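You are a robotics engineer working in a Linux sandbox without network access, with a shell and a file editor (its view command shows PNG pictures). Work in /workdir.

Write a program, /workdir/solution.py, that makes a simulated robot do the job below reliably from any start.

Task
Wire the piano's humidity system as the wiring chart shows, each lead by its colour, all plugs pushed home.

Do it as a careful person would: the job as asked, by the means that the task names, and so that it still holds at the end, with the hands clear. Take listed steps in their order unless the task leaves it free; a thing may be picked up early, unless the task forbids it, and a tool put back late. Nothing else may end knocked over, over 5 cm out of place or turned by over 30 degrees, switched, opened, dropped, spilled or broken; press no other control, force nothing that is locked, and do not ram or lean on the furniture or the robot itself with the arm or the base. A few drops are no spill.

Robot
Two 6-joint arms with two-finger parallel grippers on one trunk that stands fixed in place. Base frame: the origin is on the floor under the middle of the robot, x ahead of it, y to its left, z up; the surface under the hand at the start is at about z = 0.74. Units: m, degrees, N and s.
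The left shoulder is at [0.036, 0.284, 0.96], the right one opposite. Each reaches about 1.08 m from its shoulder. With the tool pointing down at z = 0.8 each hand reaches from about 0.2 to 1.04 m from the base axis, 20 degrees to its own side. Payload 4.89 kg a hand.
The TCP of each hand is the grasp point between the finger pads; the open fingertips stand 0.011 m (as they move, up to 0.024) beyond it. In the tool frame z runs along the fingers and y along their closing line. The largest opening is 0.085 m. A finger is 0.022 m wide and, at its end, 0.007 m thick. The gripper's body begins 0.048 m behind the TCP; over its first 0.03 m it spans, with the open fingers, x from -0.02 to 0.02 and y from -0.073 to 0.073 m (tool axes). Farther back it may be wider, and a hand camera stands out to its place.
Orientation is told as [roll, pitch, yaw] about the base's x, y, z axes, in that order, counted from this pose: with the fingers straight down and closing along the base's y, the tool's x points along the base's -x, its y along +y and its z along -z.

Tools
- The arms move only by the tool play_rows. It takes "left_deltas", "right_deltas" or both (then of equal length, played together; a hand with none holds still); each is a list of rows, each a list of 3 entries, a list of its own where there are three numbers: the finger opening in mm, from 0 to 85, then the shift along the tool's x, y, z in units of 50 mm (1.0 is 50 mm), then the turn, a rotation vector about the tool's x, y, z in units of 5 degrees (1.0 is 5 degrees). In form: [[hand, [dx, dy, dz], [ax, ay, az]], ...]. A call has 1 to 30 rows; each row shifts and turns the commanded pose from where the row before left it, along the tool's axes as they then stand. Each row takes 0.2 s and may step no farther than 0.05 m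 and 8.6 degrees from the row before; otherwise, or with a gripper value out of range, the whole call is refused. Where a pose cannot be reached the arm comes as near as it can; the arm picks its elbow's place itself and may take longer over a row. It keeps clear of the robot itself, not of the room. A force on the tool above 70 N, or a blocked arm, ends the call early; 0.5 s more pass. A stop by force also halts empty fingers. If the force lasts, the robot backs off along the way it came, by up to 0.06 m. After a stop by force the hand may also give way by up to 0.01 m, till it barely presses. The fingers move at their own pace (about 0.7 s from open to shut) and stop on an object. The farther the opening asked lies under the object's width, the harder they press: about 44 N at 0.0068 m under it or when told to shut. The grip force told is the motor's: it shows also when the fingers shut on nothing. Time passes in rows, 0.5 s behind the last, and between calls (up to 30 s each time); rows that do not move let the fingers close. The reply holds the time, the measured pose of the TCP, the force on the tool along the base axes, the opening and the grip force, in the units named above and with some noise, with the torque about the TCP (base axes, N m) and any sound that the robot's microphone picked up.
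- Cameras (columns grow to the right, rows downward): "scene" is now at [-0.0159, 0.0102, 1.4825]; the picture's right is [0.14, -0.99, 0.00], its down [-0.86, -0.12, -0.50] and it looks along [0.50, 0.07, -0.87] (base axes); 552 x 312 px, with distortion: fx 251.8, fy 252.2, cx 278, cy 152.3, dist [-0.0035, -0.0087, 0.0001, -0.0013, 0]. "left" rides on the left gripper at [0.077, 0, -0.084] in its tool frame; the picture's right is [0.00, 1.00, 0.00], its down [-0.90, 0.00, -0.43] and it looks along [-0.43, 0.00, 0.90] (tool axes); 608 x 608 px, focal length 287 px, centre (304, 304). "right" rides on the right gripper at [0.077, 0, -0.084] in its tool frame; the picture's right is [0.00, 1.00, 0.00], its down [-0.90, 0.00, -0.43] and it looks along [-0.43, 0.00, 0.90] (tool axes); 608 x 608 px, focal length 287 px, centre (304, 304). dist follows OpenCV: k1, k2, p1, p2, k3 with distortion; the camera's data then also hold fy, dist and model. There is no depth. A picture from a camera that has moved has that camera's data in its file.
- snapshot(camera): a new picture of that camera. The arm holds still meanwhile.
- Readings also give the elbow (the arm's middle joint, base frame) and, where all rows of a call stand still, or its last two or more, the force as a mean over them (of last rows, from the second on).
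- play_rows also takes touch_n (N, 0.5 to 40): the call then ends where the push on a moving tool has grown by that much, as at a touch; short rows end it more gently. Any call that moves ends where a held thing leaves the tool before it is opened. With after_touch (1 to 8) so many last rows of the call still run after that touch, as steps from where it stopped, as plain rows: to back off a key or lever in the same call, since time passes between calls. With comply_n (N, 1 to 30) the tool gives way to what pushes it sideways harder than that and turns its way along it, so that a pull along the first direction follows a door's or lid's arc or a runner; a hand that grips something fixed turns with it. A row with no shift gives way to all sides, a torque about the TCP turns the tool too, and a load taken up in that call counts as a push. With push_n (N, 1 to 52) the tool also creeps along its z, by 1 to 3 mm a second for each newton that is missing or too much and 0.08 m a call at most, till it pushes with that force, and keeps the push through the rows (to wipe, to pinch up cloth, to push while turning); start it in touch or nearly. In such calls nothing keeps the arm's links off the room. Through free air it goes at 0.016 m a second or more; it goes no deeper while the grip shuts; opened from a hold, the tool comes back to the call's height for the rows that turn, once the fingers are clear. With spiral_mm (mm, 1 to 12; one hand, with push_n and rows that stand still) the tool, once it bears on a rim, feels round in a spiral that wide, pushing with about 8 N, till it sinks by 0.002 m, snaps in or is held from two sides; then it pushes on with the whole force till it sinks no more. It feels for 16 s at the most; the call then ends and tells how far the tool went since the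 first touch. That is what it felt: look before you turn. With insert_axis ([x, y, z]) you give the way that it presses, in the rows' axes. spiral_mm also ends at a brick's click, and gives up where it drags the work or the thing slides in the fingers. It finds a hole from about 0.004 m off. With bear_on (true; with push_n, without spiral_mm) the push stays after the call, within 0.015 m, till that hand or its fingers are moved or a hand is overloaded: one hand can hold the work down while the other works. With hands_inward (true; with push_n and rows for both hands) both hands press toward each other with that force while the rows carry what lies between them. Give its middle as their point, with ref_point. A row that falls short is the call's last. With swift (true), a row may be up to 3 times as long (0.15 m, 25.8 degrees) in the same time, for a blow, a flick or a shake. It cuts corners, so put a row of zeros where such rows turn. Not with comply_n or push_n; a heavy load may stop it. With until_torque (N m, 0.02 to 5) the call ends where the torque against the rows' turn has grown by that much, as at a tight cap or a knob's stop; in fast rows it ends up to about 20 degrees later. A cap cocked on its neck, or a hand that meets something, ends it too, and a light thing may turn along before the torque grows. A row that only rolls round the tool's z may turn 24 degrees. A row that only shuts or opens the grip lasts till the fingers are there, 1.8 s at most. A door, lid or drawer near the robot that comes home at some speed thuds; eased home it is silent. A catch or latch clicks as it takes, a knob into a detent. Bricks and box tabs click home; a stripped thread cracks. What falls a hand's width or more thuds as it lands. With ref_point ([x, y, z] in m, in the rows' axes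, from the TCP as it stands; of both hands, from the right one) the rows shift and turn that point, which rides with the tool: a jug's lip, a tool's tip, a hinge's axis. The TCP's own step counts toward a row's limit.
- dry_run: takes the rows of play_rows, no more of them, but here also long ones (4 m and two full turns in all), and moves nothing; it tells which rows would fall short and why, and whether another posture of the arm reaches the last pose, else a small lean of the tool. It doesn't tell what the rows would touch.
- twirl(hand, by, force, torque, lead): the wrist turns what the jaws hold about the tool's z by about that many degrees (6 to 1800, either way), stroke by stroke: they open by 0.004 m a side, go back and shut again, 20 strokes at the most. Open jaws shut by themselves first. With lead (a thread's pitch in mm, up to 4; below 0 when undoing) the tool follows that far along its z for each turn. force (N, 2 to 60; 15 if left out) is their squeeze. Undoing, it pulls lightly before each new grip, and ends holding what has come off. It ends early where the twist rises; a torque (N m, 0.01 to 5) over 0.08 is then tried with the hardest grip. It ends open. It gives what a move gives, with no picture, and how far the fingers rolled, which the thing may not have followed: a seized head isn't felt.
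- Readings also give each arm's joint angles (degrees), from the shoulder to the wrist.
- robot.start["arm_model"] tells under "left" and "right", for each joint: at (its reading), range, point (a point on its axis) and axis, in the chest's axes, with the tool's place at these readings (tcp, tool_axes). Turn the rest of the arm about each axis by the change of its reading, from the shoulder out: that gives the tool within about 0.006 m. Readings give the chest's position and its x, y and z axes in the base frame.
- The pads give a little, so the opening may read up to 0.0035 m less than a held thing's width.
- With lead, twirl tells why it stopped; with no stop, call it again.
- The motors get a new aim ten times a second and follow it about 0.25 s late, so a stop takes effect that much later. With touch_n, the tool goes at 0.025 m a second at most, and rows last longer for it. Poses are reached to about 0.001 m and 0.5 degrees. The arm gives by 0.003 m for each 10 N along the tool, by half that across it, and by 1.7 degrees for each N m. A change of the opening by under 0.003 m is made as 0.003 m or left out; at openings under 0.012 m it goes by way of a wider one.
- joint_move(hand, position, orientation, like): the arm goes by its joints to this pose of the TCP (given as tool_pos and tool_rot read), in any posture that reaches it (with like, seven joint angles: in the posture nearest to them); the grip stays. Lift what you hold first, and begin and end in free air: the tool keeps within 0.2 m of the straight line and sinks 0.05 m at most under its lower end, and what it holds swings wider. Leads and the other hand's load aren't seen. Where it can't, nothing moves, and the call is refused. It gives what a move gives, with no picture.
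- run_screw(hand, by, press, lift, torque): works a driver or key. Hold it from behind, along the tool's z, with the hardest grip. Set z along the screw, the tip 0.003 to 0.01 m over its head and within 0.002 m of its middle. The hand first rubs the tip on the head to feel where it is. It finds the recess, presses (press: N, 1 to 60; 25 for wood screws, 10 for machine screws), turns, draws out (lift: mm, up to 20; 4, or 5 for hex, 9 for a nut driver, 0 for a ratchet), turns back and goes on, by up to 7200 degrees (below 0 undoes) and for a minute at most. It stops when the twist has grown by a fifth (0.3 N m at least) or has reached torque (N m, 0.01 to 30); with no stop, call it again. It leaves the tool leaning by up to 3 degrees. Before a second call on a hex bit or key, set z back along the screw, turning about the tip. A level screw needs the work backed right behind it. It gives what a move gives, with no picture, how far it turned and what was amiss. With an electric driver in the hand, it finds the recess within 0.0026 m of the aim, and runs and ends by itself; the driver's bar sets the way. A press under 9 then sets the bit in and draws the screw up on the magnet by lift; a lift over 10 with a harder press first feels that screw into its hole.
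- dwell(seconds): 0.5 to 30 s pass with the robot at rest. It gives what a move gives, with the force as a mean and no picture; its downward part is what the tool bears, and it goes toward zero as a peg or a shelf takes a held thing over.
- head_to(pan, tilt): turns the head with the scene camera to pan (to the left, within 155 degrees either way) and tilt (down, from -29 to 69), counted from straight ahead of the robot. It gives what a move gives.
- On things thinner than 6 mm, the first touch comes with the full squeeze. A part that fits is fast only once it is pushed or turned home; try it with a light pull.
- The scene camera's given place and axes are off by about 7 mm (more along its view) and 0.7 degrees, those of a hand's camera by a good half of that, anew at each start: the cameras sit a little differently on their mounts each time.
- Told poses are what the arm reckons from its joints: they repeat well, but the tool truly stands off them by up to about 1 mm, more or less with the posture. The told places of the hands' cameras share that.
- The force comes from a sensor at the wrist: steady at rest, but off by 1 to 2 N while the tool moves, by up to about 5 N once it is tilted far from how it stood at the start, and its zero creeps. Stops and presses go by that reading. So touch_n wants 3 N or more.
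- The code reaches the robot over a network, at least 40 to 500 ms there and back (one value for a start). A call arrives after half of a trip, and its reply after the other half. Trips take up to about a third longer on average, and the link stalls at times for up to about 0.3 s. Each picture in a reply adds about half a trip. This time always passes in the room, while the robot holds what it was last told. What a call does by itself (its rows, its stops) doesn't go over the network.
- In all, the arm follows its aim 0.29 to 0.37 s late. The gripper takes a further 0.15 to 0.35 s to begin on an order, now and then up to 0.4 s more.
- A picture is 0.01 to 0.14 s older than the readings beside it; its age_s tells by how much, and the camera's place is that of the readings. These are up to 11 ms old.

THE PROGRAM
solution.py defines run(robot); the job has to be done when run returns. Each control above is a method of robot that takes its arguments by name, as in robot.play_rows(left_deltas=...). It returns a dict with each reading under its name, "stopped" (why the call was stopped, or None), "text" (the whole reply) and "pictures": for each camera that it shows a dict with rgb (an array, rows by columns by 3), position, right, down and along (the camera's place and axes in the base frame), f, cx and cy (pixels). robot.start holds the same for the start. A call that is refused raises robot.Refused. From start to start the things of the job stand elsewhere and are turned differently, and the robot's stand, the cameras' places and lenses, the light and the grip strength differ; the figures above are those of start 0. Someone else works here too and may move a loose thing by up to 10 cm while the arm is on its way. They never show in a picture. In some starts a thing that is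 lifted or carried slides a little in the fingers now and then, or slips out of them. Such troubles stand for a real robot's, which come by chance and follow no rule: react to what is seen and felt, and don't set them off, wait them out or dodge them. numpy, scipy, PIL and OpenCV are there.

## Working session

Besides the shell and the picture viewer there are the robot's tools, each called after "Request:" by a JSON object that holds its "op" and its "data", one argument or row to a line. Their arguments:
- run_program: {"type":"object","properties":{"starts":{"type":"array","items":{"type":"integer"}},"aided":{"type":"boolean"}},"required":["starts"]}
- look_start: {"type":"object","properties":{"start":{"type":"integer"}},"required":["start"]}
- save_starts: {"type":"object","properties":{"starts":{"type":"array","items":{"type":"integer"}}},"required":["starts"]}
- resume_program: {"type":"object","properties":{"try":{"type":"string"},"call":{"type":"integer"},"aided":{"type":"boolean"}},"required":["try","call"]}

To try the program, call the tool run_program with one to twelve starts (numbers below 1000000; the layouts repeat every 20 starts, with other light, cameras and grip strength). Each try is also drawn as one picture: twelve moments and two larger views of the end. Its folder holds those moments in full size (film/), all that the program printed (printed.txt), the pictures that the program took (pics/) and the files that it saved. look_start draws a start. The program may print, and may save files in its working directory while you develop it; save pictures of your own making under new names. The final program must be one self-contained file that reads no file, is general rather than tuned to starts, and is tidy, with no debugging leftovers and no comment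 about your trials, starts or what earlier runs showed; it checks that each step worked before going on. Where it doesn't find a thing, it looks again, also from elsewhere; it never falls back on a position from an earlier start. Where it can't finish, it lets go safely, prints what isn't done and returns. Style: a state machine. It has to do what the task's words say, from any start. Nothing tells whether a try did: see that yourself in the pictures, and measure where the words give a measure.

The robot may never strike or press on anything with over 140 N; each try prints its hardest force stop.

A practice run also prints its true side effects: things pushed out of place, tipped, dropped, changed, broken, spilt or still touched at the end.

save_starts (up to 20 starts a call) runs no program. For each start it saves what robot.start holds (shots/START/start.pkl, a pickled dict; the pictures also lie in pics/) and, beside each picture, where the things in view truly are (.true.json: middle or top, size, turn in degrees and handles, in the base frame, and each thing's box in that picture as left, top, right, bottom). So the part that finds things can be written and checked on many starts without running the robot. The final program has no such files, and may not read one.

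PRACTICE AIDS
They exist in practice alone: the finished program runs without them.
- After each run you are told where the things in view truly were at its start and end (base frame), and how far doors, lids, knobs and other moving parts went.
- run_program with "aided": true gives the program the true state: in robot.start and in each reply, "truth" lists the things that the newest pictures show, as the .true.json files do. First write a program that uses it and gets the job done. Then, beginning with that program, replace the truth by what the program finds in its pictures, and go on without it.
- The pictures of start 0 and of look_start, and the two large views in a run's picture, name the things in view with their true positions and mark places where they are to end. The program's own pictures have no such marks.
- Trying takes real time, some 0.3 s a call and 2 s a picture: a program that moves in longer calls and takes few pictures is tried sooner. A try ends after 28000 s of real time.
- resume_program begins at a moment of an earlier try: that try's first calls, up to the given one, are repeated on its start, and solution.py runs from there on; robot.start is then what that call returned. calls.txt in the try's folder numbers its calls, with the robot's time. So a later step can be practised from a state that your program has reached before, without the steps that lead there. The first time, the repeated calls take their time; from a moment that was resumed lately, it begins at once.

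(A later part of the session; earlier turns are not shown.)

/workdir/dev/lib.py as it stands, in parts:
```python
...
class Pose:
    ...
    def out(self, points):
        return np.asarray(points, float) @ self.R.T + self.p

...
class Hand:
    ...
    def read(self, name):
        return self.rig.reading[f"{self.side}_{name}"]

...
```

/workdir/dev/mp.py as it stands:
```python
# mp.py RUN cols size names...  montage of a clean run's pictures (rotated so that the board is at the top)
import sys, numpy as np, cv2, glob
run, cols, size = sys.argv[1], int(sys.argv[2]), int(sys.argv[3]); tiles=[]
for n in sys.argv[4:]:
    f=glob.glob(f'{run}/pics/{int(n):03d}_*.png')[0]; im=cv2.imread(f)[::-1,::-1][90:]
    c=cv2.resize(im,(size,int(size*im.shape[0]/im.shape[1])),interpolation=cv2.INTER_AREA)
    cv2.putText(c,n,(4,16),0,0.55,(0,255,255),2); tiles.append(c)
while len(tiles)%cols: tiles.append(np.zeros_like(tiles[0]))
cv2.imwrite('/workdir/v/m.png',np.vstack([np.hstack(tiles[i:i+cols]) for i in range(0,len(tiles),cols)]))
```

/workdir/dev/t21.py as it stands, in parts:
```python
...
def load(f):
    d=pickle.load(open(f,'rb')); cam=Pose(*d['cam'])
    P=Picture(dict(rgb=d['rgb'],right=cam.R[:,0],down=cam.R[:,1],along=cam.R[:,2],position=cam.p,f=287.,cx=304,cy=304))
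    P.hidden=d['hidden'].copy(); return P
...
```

```bash
cd /workdir && sed -n 1025,1333p solution.py
```

```text
    def note_seated(self):
        """With one more plug home the cords lie differently, so earlier trouble counts less."""
        self.filled.add(self.socket)
        self.misses.clear()
        self.tries[self.colour].clear()
        for tries in self.tries.values():
            for kind in tries:
                tries[kind] /= 2

    def choose_grasp(self, view, kinds):
        """Picks the best grasp within reach. False if there is none."""
        self.around = Surroundings(view, self.colour, self.plug, self.filled)
        self.grasp = next(filter(self.in_reach, islice(self.around.grasps(kinds, self.dislike), 40)), None)
        return self.grasp is not None

    def move_plug(self, *path, **options):
        """Moves the held plug through these poses."""
        return self.hand.move(*(pose @ self.held.inverse() for pose in path), **options)

    def in_reach(self, grasp):
        """Whether the hand can make this grasp and, holding the body, get to the socket."""
        path = [above(grasp.tool), grasp.tool]
        if grasp.kind == "body":
            at_socket = seated(self.socket) @ self.plug.inverse() @ grasp.tool
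            path += [above(grasp.tool), above(at_socket), at_socket]
        return self.hand.reaches(*path)

    def loose_plugs(self, view, colour):
        """What looks like a loose plug of this colour, less what has proved to be none."""
        found = [plug for score, plug in find_plugs(view, colour)
                 if score - 0.15 * sum(np.linalg.norm(plug.p - place) < 0.02 for place in self.misses) > 0.6]
        return found[:len(self.free_sockets(colour))]

    def search(self, colours):
        """Loose plugs by colour, from the first place that shows any; failing that, where their cords end."""
        views = []
        for place in SURVEY_PLACES if colours else ():
            self.use(self.sides_for(place)[0] if views else self.hand.side, camera_over(*place))
            views.append(TopView(self.hand.look(), self.filled))
            found = {colour: plugs for colour in colours if (plugs := self.loose_plugs(views[-1], colour))}
            if found:
                return found
        return {colour: ends for colour in colours if (ends := cord_ends(views[0], colour))}

    # ---- states
    def find_board(self):
        """Takes the hands out of the way and finds the board with the head camera, turning the head if need be."""
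        self.rig.move({hand: [hand.home] for hand in self.rig.hands.values()})
        for pan in (None, 0, 20, -20):
            if pan is not None:
                self.robot.head_to(pan=pan, tilt=55)
            picture = Picture(self.robot.snapshot(camera="scene")["pictures"]["scene"])
            for yaws in ([0.0], np.arange(-20, 21, 4)):
                self.board, match = match_board(picture, np.arange(0.45, 0.75, 0.01), yaws, (-0.4, 0.4), 0.005)
                if match > 0.7:
                    return State.CALIBRATE
        print("The humidity system's board was not found.")
        return State.FINISH

    def calibrate(self):
        """Each hand looks at the sockets from several places, to learn where the board and its own camera are."""
        for side, hand in self.rig.hands.items():
            for back in (0.0, 0.02, -0.015):
                self.use(side, self.board @ tool_pose([-0.1 - back, 0, 0.2], 20))
                pictures = [hand.look()]
                middle = self.board.p @ self.board.R[:, 1]
                board, _ = match_board(pictures[0], self.board.p[0] + np.arange(-0.05, 0.05, 0.003), [self.board.yaw],
                                       (middle - 0.05, middle + 0.05), 0.003)
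                for place, tilt, yaw in CALIBRATION_VIEWS:
                    hand.move(board @ tool_pose(place, tilt, yaw).shifted([-back, 0, 0]))
                    pictures.append(hand.look())
                result = fit_mount_and_board(pictures, hand.width, board)
                if result:
                    break
            else:
                print(f"The {side} hand's camera could not make out the sockets.")
                return State.FINISH
            hand.mount, self.board = result
            hand.work_in(self.board)
            hand.opening = TRAVEL_OPENING
        return State.SURVEY

    def survey(self):
        """Picks the next plug, of a lead that is begun if there is one. A plug heard popping out calls for a check."""
        self.rounds += 1
        if self.rounds > MOST_ROUNDS:
            return State.FINISH
        wanted = [colour for colour in COLOURS if self.free_sockets(colour)]
        if self.rig.sounds.pop("pop", 0) or not wanted:
            self.unchecked = [name for name in SOCKET_Y if name in self.filled or name in self.unchecked]
        if self.unchecked:
            return State.VERIFY
        begun = [colour for colour in wanted if len(self.free_sockets(colour)) == 1 and self.trouble(colour) < 6]
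        found = self.search(begun) or self.search(wanted)
        if not found:
            self.unchecked = [name for colour in wanted for name in CHART[colour]]
            self.rounds += 10
            return State.VERIFY
        self.colour = max(found, key=lambda colour: max(plug.p[0] for plug in found[colour])
                          + 0.15 * (colour == self.colour) - 0.05 * self.trouble(colour))
        self.plug, self.socket = min(pair_up(found[self.colour], self.free_sockets(self.colour)),
                                     key=lambda pair: abs(pair[0].p[1] - SOCKET_Y[pair[1]]))
        return State.INSPECT

    def inspect(self):
        """Takes a close look at the plug and chooses a grasp. One that is too hidden is drawn out by its cord."""
        self.grasp, seen_at = None, self.plug.p
        for side in self.sides_for(seen_at):
            if not self.use(side, camera_over(min(seen_at[0] - 0.01, -0.06), seen_at[1], 0.26)):
                continue
            self.close_up = self.hand.look()
            view = TopView(self.close_up, self.filled)
            fits = [fit_plug([self.close_up], self.colour, plug, (0.004, 0.004, 0.0005, 1, 8))
                    for _, plug in find_plugs(view, self.colour) if np.linalg.norm(plug.p - seen_at) < 0.035]
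            self.plug, fit = max(fits, key=lambda result: result[1], default=(self.plug, 0.0))
            if fit < 0.55 and not self.tries[self.colour]["look"]:
                break
            if self.choose_grasp(view, ("cord",) if fit < 0.55 else GRASP_KINDS):
                return State.REACH
        self.misses.append(seen_at)
        return self.fail(State.SURVEY)

    def reach(self):
        """Looks once more from just above the plug, goes down and grips. A hanging plug gets a new grasp first."""
        hand, grasp = self.hand, self.grasp
        hand.opening = grasp.opening
        if not hand.move(above(grasp.tool), grasp.tool.shifted(0.022 * UP)):
            return self.fail()
        pictures = [self.close_up, hand.look()]
        if grasp.kind != "cord":
            plug, fit = fit_plug(pictures, self.colour, self.plug, (0.003, 0.003, 0.004, 8, 5))
            if hanging := fit_hanging_plug(pictures, self.colour, self.plug, fit):
                self.plug = hanging
                hand.move(above(hand.aim))
                return State.REACH if self.choose_grasp(self.around.view, GRASP_KINDS) else self.fail()
            sink = 0.0015 if grasp.kind == "body" else 0.0
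            grasp = replace(grasp, tool=(plug @ self.plug.inverse() @ grasp.tool).shifted(-sink * UP))
            if fit < 0.5 or clearance(grasp.tool, grasp.opening, self.around.blocks) < 0.0005:
                return self.fail()
            self.plug, self.grasp = plug, grasp
        hand.move(grasp.tool.shifted(0.012 * UP), grasp.tool, step=0.004, swing=2.0, touch_n=6)
        if np.linalg.norm(hand.pose.p - grasp.tool.p) > 0.003:
            return self.fail()
        order, width, play = {"body": (0.0, PLUG_WIDTH[self.colour], 0.0012), "cord": (0.0, 0.004, 0.0025),
                              "ends": (0.023, 2 * PLUG_HALF_LENGTH + 0.001, 0.0025)}[grasp.kind]
        hand.grip(order)
        if abs(hand.width - width) > play:
            return self.fail()
        return State.CARRY if grasp.kind == "body" else State.SHIFT

    def shift(self):
        """Moves a plug that can't be taken by its body to a place where it can."""
        hand, start, by_cord = self.hand, self.hand.aim, self.grasp.kind == "cord"
        lift = (0.014 if by_cord else 0.022) * UP
        nearest_x = max(MAT_FRONT + 0.04, 0.33 - self.board.p[0])
        for spot in self.around.free_spots(self.plug, self.grasp, self.anchor(), nearest_x)[:80:4]:
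            goal = spot.shifted((self.plug.p[2] - PLUG_RADIUS + 0.002) * UP) @ level(self.plug).inverse() @ start
            path = [start.shifted(lift), goal.shifted(lift), goal]
            if all(clearance(pose, self.grasp.opening, self.around.blocks) > 0.0005
                   for pose in waypoints(path, 0.01, 5)) and hand.reaches(*path):
                if not hand.move(*path, step=0.005, touch_n=7):
                    break
                self.tries[self.colour]["body"] *= 0.3  # worth trying again at the new place
                self.tries[self.colour][self.grasp.kind] += 0.5
                self.misses.clear()
                return State.LET_GO
        return self.fail()

    def carry(self):
        """Brings the plug before its socket and looks how it sits in the fingers."""
        hand, tool = self.hand, self.hand.aim
        axis = unit(self.plug.R[:, 0] @ tool.R * (1, 0, 1))
        self.held = Pose(tool.into(self.plug.p) * (1, 0, 1), np.stack([axis, [0, 1, 0], np.cross(axis, [0, 1, 0])], 1))
        stage = seated(self.socket, 0.08) @ self.held.inverse()
        guard = {"step": 0.025} if self.anchor() is None else {"step": 0.02, "touch_n": 7}
        back = -0.01 * self.plug.R[:, 0]
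        if not hand.move(tool.shifted(0.075 * UP + back), stage.shifted(0.04 * UP), stage, **guard):
            return self.fail(State.PUT_BACK)
        if not hand.holds_plug:
            return self.fail()
        picture = hand.look()
        plug, fit = fit_plug([picture], self.colour, picture.tool @ self.held, (0.002, 0.0007, 0.002, 3, 1))
        if fit > 0.3:
            slid = self.held.inverse() @ picture.tool.inverse() @ plug
            if np.linalg.norm(slid.p) > 0.0035 or slid.angle_to(ORIGIN) > 8:
                return self.fail(State.PUT_BACK)
            self.held = self.held @ slid
        return State.WIPE if self.retaken[self.socket] >= 3 else State.INSERT

    def wipe(self):
        """Draws the pin close along the front past the socket, down or else up, to move a cord that lies there."""
        far, near = seated(self.socket, 0.028), seated(self.socket, PIN_LENGTH[self.colour] + 0.0015)
        way = (0.02 if self.retaken[self.socket] < 6 else -0.02) * UP
        self.move_plug(far.shifted(way), near.shifted(way), near.shifted(-way), far.shifted(-way), step=0.005,
                       touch_n=12)
        return State.INSERT

    def insert(self):
        """Brings the pin to its socket's mouth, from above, so as not to drive other cords against the front."""
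        hand, before = self.hand, seated(self.socket, 0.028)
        if not self.move_plug((hand.aim @ self.held).shifted(0.035 * UP), before.shifted(0.035 * UP), before,
                              step=0.012):
            return self.fail(State.PUT_BACK)
        hole = find_socket(hand.look(), ORIGIN, self.socket)
        error = np.zeros(3) if hole is None else hole - (0, SOCKET_Y[self.socket], SOCKET_Z)
        mouth = seated(self.socket, PIN_LENGTH[self.colour] + 0.002).shifted(error)
        if self.move_plug(mouth, step=0.006) and hand.holds_plug:
            return State.PUSH
        return self.fail(State.PUT_BACK)

    def push(self):
        """Pushes straight on until the plug snaps home. Without a snap it is put back, or its socket looked at."""
        hand, pin = self.hand, PIN_LENGTH[self.colour]
        sounds = self.rig.sounds
        sounds["snap"] = 0
        for way in (self.gap() + 0.004, 0.002, 0.002, 0.002):
            free = hand.move(hand.aim.shifted([way, 0, 0]), step=0.0015, touch_n=25)
            if sounds["snap"] or not free or hand.force[0] < -28:
                break
        gap = self.gap()
        hand.move(hand.pose)
        if sounds["snap"]:
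            self.note_seated()
            return State.LET_GO
        if gap > pin - 0.003:  # the pin has not entered
            hand.move(hand.aim.shifted([-0.016, 0, 0]), step=0.005)
            return self.fail(State.PUT_BACK)
        self.unchecked.insert(0, self.socket)
        return self.fail()

    def put_back(self):
        """Lays the plug down where it was taken, to take it anew."""
        hand = self.hand
        if hand.holds_plug:
            start = hand.aim.shifted([min(0.0, -0.09 - hand.aim.p[0]), 0, 0])
            goal = self.grasp.tool.shifted(0.004 * UP)
            hand.move(start, start.shifted([0, 0, goal.p[2] + 0.07 - start.p[2]]), goal.shifted(0.07 * UP), goal,
                      step=0.02, touch_n=10)
        return State.LET_GO

    def let_go(self):
        """Opens the fingers a little and lifts them straight out."""
        hand = self.hand
        if hand.opening < hand.width + 0.001:
            hand.grip(min(max(hand.width + 0.008, 0.018), 0.04))
        hand.move(above(hand.aim), step=0.025)
        hand.opening = TRAVEL_OPENING
        return State.SURVEY

    def verify(self):
        """Looks at sockets from above, each from two places, and measures how far the plugs stand out."""
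        pictures, whole_board = {}, len(self.unchecked) == len(SOCKET_Y)
        while self.unchecked:
            name = self.unchecked.pop(0)
            places = sorted(CHECKING_PLACES, key=lambda y: abs(y - SOCKET_Y[name]))[:2]
            for y in sorted(set(places) - set(pictures), reverse=True):
                self.use(self.sides_for([0, y, 0])[0], camera_over(-0.03, y, 0.26))
                pictures[y] = self.hand.look()
            plug = plug_in_socket([pictures[y] for y in places], name)
            self.filled.discard(name)
            self.not_home.discard(name)
            if plug is None:
                continue
            if plug.p[0] < seated(name, GAP_ALLOWED[min(self.retaken[name], 3)]).p[0]:
                if self.retaken[name] < MOST_RETAKES:
                    self.retaken[name] += 1
                    self.colour, self.socket, self.plug = COLOUR_OF[name], name, plug
                    return State.RETAKE
                self.not_home.add(name)
            self.filled.add(name)
        return State.FINISH if whole_board and len(self.filled) == len(SOCKET_Y) else State.SURVEY

    def retake(self):
        """Takes hold of a plug that is in its socket but not home: to push it, every third time to pull it out."""
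        plug = Pose([self.plug.p[0], SOCKET_Y[self.socket], self.plug.p[2]], np.eye(3))
        self.grasp = Grasp("body", plug @ tips_at([-0.004, 0, -0.005], 14, 0), 0.024, 0.0)
        self.use(self.sides_for(plug.p)[0], above(self.grasp.tool))
        hand = self.hand
        hand.grip(self.grasp.opening)
        if hand.move(self.grasp.tool.shifted(0.02 * UP)) and hand.move(self.grasp.tool, step=0.004, touch_n=6):
            hand.grip(0.0)
            if abs(hand.width - PLUG_WIDTH[self.colour]) < 0.0015:
                self.held = hand.aim.inverse() @ plug
                hand.move(hand.aim.shifted((SOCKET_Z - plug.p[2]) * UP))
                return State.PUSH if self.retaken[self.socket] % 3 else State.PULL_OUT
        self.unchecked.insert(0, self.socket)
        return self.fail()

    def pull_out(self):
        """Draws the plug straight out, to put it in anew. Should that fail, it is put down before its socket."""
        hand = self.hand
        if not hand.move(hand.aim.shifted([-0.03, 0, 0]), step=0.003, touch_n=35):
            self.unchecked.insert(0, self.socket)
            return self.fail()
        self.plug = hand.aim @ self.held
        self.grasp = replace(self.grasp, tool=hand.aim.shifted([-0.06, 0, PLUG_RADIUS - SOCKET_Z]))
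        return State.CARRY

    def finish(self):
        """Leaves both hands empty and clear of the work."""
        if self.hand:
            self.put_back()
            self.let_go()
            self.hand.move(self.hand.home)
        return None


def run(robot):
    Job(robot).run()
```

```bash
cd /workdir && python3 dev/mp.py runs/022_start203 4 380 189 192 195 207 210 217 221 229 233 243 247 253 && cp v/m.png v/inc203.png && python3 dev/mp.py runs/022_start207 4 380 180 186 191 193 225 229 233 235 265 268 276 278 && cp v/m.png v/inc207.png; sed -n 190,215p runs/022_start203/calls.txt
```

```text
190 381.8 s play_rows
191 384.2 s play_rows
192 384.3 s snapshot
193 386.7 s play_rows
194 386.9 s snapshot
195 389.3 s dry_run
196 393.3 s play_rows
197 393.4 s snapshot
198 395.9 s play_rows
199 397.3 s play_rows
200 397.5 s dry_run
201 401.7 s play_rows
202 403.4 s play_rows
203 405.5 s play_rows
204 409.3 s play_rows
205 409.5 s snapshot
206 411.9 s play_rows
207 412.0 s snapshot
208 414.2 s dry_run
209 417.8 s play_rows
210 417.9 s snapshot
211 420.2 s play_rows
212 421.6 s play_rows
213 429.7 s play_rows
214 429.8 s snapshot
215 433.1 s play_rows
```

View /workdir/v/inc203.png

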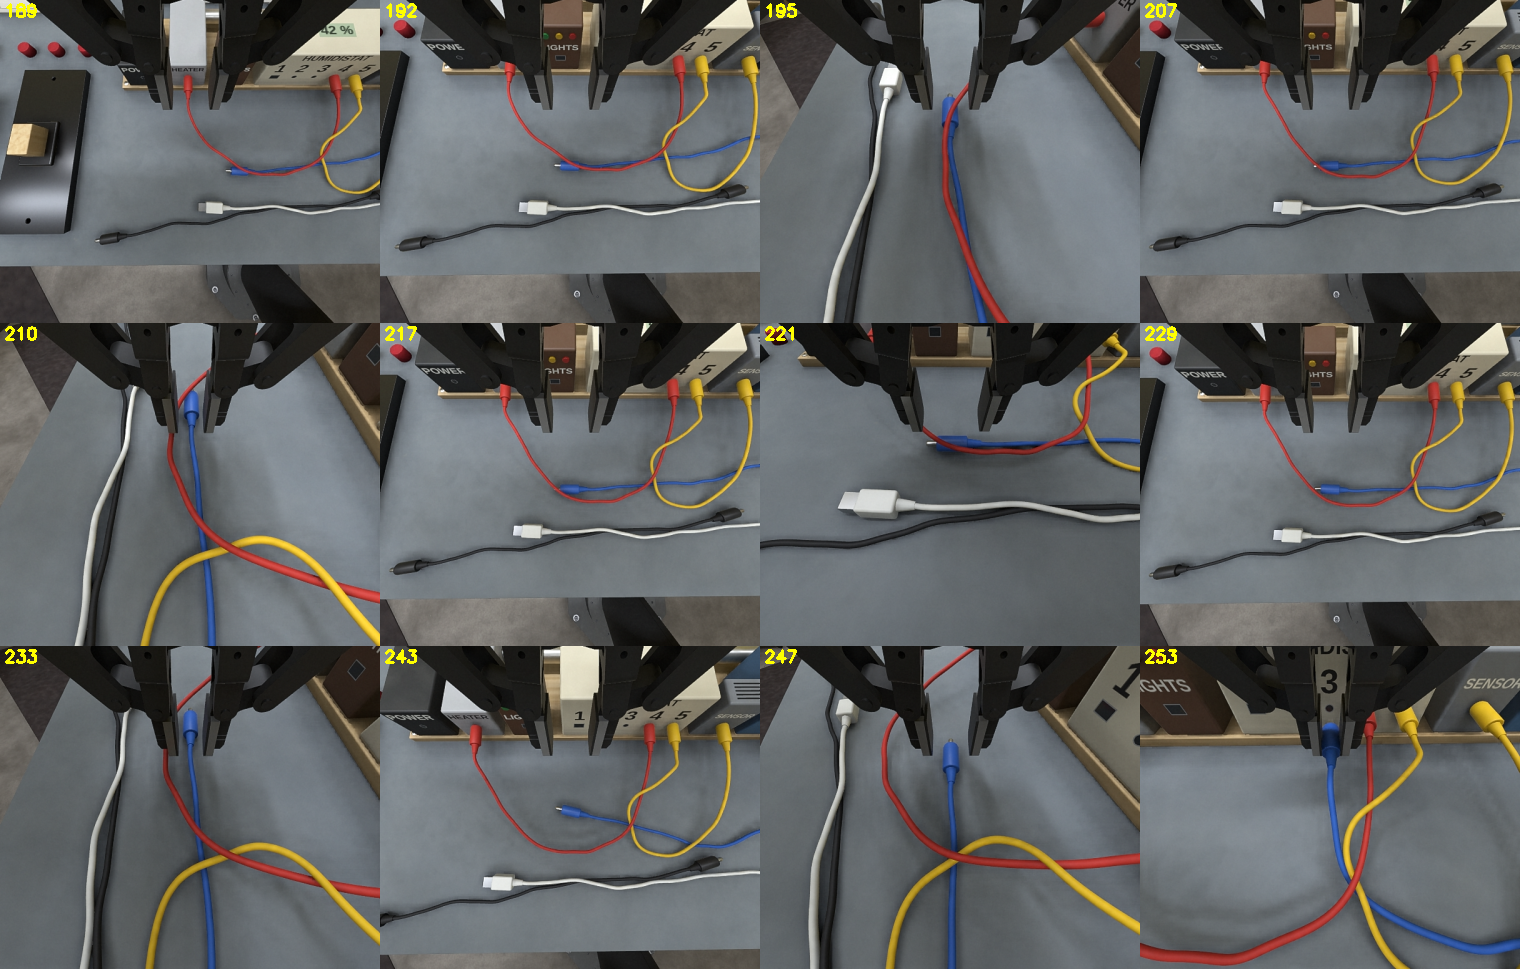

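View /workdir/v/inc207.png

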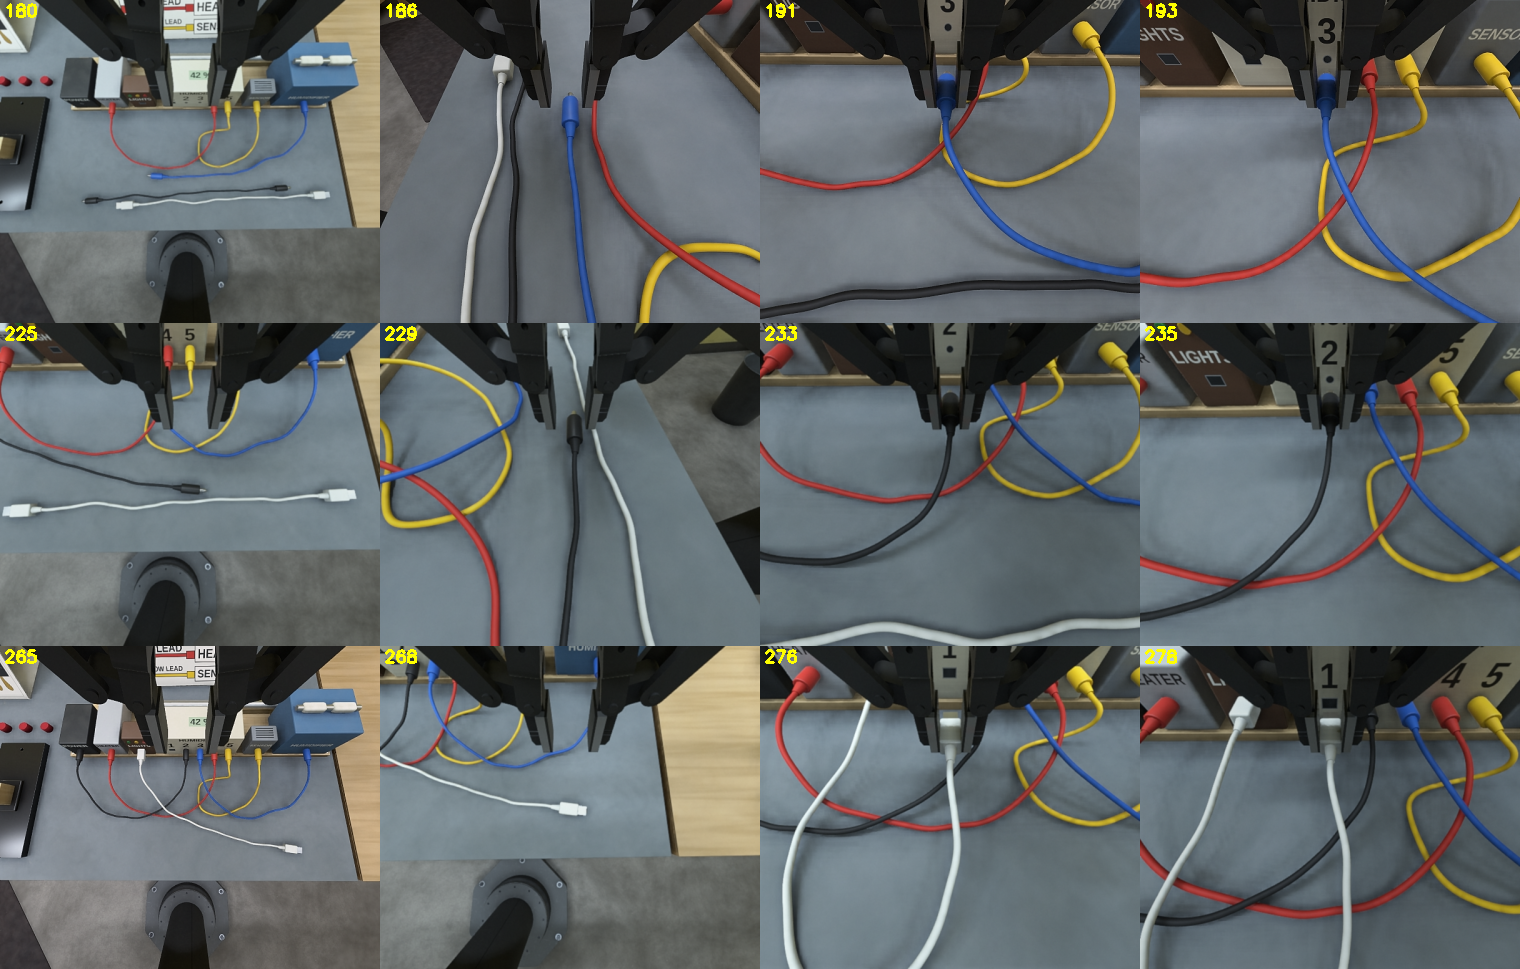

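```bash
cd /workdir && python3 - <<'E'
import glob, os, json
def table(run):
    calls=[l.split() for l in open(run+'/calls.txt') if l.strip()]
    pics=sorted({int(os.path.basename(f).split('_')[0]) for f in glob.glob(run+'/pics/*.png')}-{0})
    it=iter(pics); out=[]; last=0
    for c in calls:
        try: t=float(c[1])
        except: continue
        name=c[3]
        tag=''
        if name=='snapshot':
            n=next(it,None)
            f=[g for g in glob.glob(f'{run}/pics/{n:03d}_*.json') if 'true' not in g][0]
            d=json.load(open(f)); tag=f"pic {n} {os.path.basename(f)} pos={[round(x*1000) for x in d['position']]}"
        out.append((int(c[0]),round(t-last,1),name,tag,' '.join(c[4:]))); last=t
    return out
T=table('runs/022_start203')
i=[k for k,r in enumerate(T) if r[3].startswith('pic 186 ')][0]
j=[k for k,r in enumerate(T) if r[3].startswith('pic 261 ')][0]
for r in T[i:j+1]: print(*r)
print('=====207')
T=table('runs/022_start207')
for r in T[:36]: print(*r)
E
ls -t dev/*.py | head -8
```

```text
155 0.2 snapshot pic 186 186_right.json pos=[423, 130, 1170] 
156 4.7 play_rows  
157 2.8 play_rows  
158 0.2 snapshot pic 189 189_left.json pos=[434, 304, 1040] 
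159 1.8 play_rows  
160 0.1 snapshot pic 192 192_left.json pos=[426, 226, 1001] 
161 2.1 dry_run  
162 4.0 play_rows  
163 0.1 snapshot pic 195 195_left.json pos=[432, 129, 862] 
164 2.5 play_rows  
165 1.5 play_rows  
166 8.5 play_rows  
167 8.9 play_rows  
168 1.4 play_rows  
169 2.2 play_rows  
170 3.6 play_rows  
171 0.1 snapshot pic 204 204_left.json pos=[423, 128, 1171] 
172 2.5 play_rows  
173 0.1 snapshot pic 207 207_left.json pos=[424, 217, 1000] 
174 2.3 dry_run  
175 4.1 play_rows  
176 0.1 snapshot pic 210 210_left.json pos=[435, 97, 865] 
177 2.3 play_rows  
178 1.1 play_rows  
179 2.3 play_rows  
180 3.6 play_rows  
181 0.1 snapshot pic 215 215_left.json pos=[422, 128, 1169] 
182 2.4 play_rows  
183 0.2 snapshot pic 217 217_left.json pos=[426, 217, 1001] 
184 2.3 dry_run  
185 2.2 play_rows  
186 0.1 snapshot pic 221 221_left.json pos=[337, 218, 863] 
187 2.5 play_rows  
188 1.4 play_rows  
189 1.2 play_rows  
190 2.2 play_rows  
191 2.4 play_rows  
192 0.1 snapshot pic 227 227_left.json pos=[424, 129, 1170] 
193 2.4 play_rows  
194 0.2 snapshot pic 229 229_left.json pos=[431, 217, 1001] 
195 2.4 dry_run  
196 4.0 play_rows  
197 0.1 snapshot pic 233 233_left.json pos=[434, 92, 865] 
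198 2.5 play_rows  
199 1.4 play_rows  
200 0.2 dry_run  
201 4.2 play_rows  
202 1.7 play_rows  
203 2.1 play_rows  
204 3.8 play_rows  
205 0.2 snapshot pic 241 241_left.json pos=[424, 130, 1170] 
206 2.4 play_rows  
207 0.1 snapshot pic 243 243_left.json pos=[459, 181, 1001] 
208 2.2 dry_run  
209 3.6 play_rows  
210 0.1 snapshot pic 247 247_left.json pos=[448, 85, 861] 
211 2.3 play_rows  
212 1.4 play_rows  
213 8.1 play_rows  
214 0.1 snapshot pic 251 251_left.json pos=[396, 104, 876] 
215 3.3 play_rows  
216 0.2 snapshot pic 253 253_left.json pos=[445, 105, 873] 
217 1.6 play_rows  
218 3.2 play_rows  
219 1.2 play_rows  
220 1.4 play_rows  
221 2.0 play_rows  
222 2.2 play_rows  
223 0.1 snapshot pic 261 261_left.json pos=[425, 130, 1170] 
=====207
1 3.0 play_rows  
2 0.1 snapshot pic 2 002_scene.json pos=[-8, -11, 1491] 
3 4.5 play_rows  
4 0.2 snapshot pic 4 004_left.json pos=[429, -34, 994] 
5 1.8 play_rows  
6 0.2 snapshot pic 7 007_left.json pos=[501, 83, 933] 
7 1.7 play_rows  
8 0.2 snapshot pic 9 009_left.json pos=[479, -40, 919] 
9 1.7 play_rows  
10 0.2 snapshot pic 11 011_left.json pos=[500, -163, 932] 
11 5.6 play_rows  
12 4.1 play_rows  
13 0.1 snapshot pic 15 015_right.json pos=[435, -44, 992] 
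14 1.9 play_rows  
15 0.2 snapshot pic 18 018_right.json pos=[511, 83, 932] 
16 1.7 play_rows  
17 0.2 snapshot pic 20 020_right.json pos=[490, -40, 919] 
18 1.7 play_rows  
19 0.2 snapshot pic 22 022_right.json pos=[511, -164, 932] 
20 2.7 play_rows  
21 0.2 snapshot pic 25 025_right.json pos=[414, -45, 994] 
22 1.9 play_rows  
23 0.1 snapshot pic 27 027_right.json pos=[490, 80, 931] 
24 1.8 play_rows  
25 0.1 snapshot pic 29 029_right.json pos=[469, -44, 920] 
26 1.8 play_rows  
27 0.1 snapshot pic 32 032_right.json pos=[490, -166, 932] 
28 3.0 play_rows  
29 0.2 snapshot pic 34 034_right.json pos=[477, -19, 1170] 
30 4.2 play_rows  
31 0.2 snapshot pic 37 037_right.json pos=[568, -289, 1000] 
32 1.3 dry_run  
33 4.0 play_rows  
34 0.2 snapshot pic 41 041_right.json pos=[568, -192, 863] 
35 2.4 play_rows  
36 1.4 play_rows  
dev/t23.py
dev/clean_022.py
dev/lib.py
dev/t22.py
dev/t21.py
dev/callof.py
dev/mkres.py
dev/x_res.py
```

```bash
cd /workdir && python3 - <<'E'
import glob, os, json
tot={}
for run in sorted(glob.glob('runs/02[23]_start2*')):
    calls=[l.split() for l in open(run+'/calls.txt') if l.strip() and l.split()[0].isdigit()]
    pics=sorted({int(os.path.basename(f).split('_')[0]) for f in glob.glob(run+'/pics/*.png')}-{0})
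    it=iter(pics); seq=[]; last=0
    for c in calls:
        t=float(c[1]); name=c[3]
        if name=='snapshot':
            n=next(it); f=[g for g in glob.glob(f'{run}/pics/{n:03d}_*.json') if 'true' not in g][0]
            z=json.load(open(f))['position'][2]-0.74
            k='scene' if 'scene' in f else 'S' if z>0.4 else 'top' if z>0.235 else 'cal' if z>0.16 else 'low'
            seq.append((k,n))
        else: seq.append((name,round(t-last,1)))
        last=t
    first=[i for i,s in enumerate(seq) if s[0]=='S'][0]
    cal=sum(s[0]=='cal' for s in seq[:first])//3
    rounds=[]
    for s in seq[first:]:
        if s[0]=='S': rounds.append([])
        rounds[-1].append(s)
    ins=0; other=[]
    for r in rounds:
        lows=[i for i,s in enumerate(r) if s[0]=='low']
        if len(lows)>=3: ins+=1
        elif lows:
            tail=r[lows[-1]+1:]
            kind='shift' if any(s[0]=='dry_run' for s in tail) else 'carry-stopped' if any(s[0]=='play_rows' and s[1]>6 for s in tail[:4]) else 'given-up'
            other.append((kind,r[lows[0]][1])); tot[kind]=tot.get(kind,0)+1
    print(run[-3:], 'calibrations',cal,'insertions',ins,other,'| printed:',repr(open(run+'/printed.txt').read()[:80]))
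print(tot)
E
```

```text
200 calibrations 2 insertions 10 [('shift', 59), ('shift', 77), ('shift', 221)] | printed: ''
201 calibrations 2 insertions 10 [('given-up', 105), ('shift', 116), ('shift', 216)] | printed: ''
202 calibrations 2 insertions 10 [('shift', 54), ('shift', 117), ('shift', 132), ('shift', 147), ('given-up', 203), ('shift', 214), ('shift', 268)] | printed: ''
203 calibrations 2 insertions 10 [('shift', 31), ('shift', 96), ('shift', 135), ('carry-stopped', 195), ('given-up', 210), ('given-up', 221), ('shift', 233)] | printed: ''
204 calibrations 2 insertions 10 [('shift', 31), ('shift', 120), ('shift', 135), ('shift', 235)] | printed: ''
205 calibrations 2 insertions 10 [('shift', 31), ('shift', 47)] | printed: ''
206 calibrations 2 insertions 10 [('given-up', 57), ('shift', 71), ('shift', 88), ('shift', 125), ('shift', 162), ('shift', 176)] | printed: ''
207 calibrations 3 insertions 10 [('shift', 68), ('shift', 129)] | printed: ''
208 calibrations 2 insertions 10 [('shift', 31), ('shift', 116), ('shift', 176)] | printed: ''
209 calibrations 2 insertions 10 [('shift', 31), ('shift', 162), ('shift', 219)] | printed: ''
210 calibrations 2 insertions 10 [('shift', 33), ('shift', 52), ('shift', 180)] | printed: ''
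211 calibrations 2 insertions 10 [('shift', 103), ('shift', 118), ('shift', 263)] | printed: ''
212 calibrations 2 insertions 10 [('shift', 33), ('shift', 75), ('shift', 113), ('shift', 194), ('shift', 249)] | printed: ''
213 calibrations 2 insertions 10 [('shift', 31), ('shift', 97), ('shift', 135), ('shift', 150), ('given-up', 208), ('shift', 220)] | printed: ''
214 calibrations 2 insertions 10 [('shift', 84), ('shift', 165)] | printed: ''
215 calibrations 2 insertions 10 [('shift', 56), ('shift', 116)] | printed: ''
216 calibrations 2 insertions 10 [('shift', 31), ('shift', 94)] | printed: ''
217 calibrations 2 insertions 10 [('shift', 55), ('shift', 71), ('shift', 88), ('shift', 126)] | printed: ''
218 calibrations 2 insertions 10 [('shift', 56), ('shift', 72)] | printed: ''
219 calibrations 2 insertions 10 [('shift', 81), ('shift', 120), ('shift', 220)] | printed: ''
{'shift': 65, 'given-up': 6, 'carry-stopped': 1}
```

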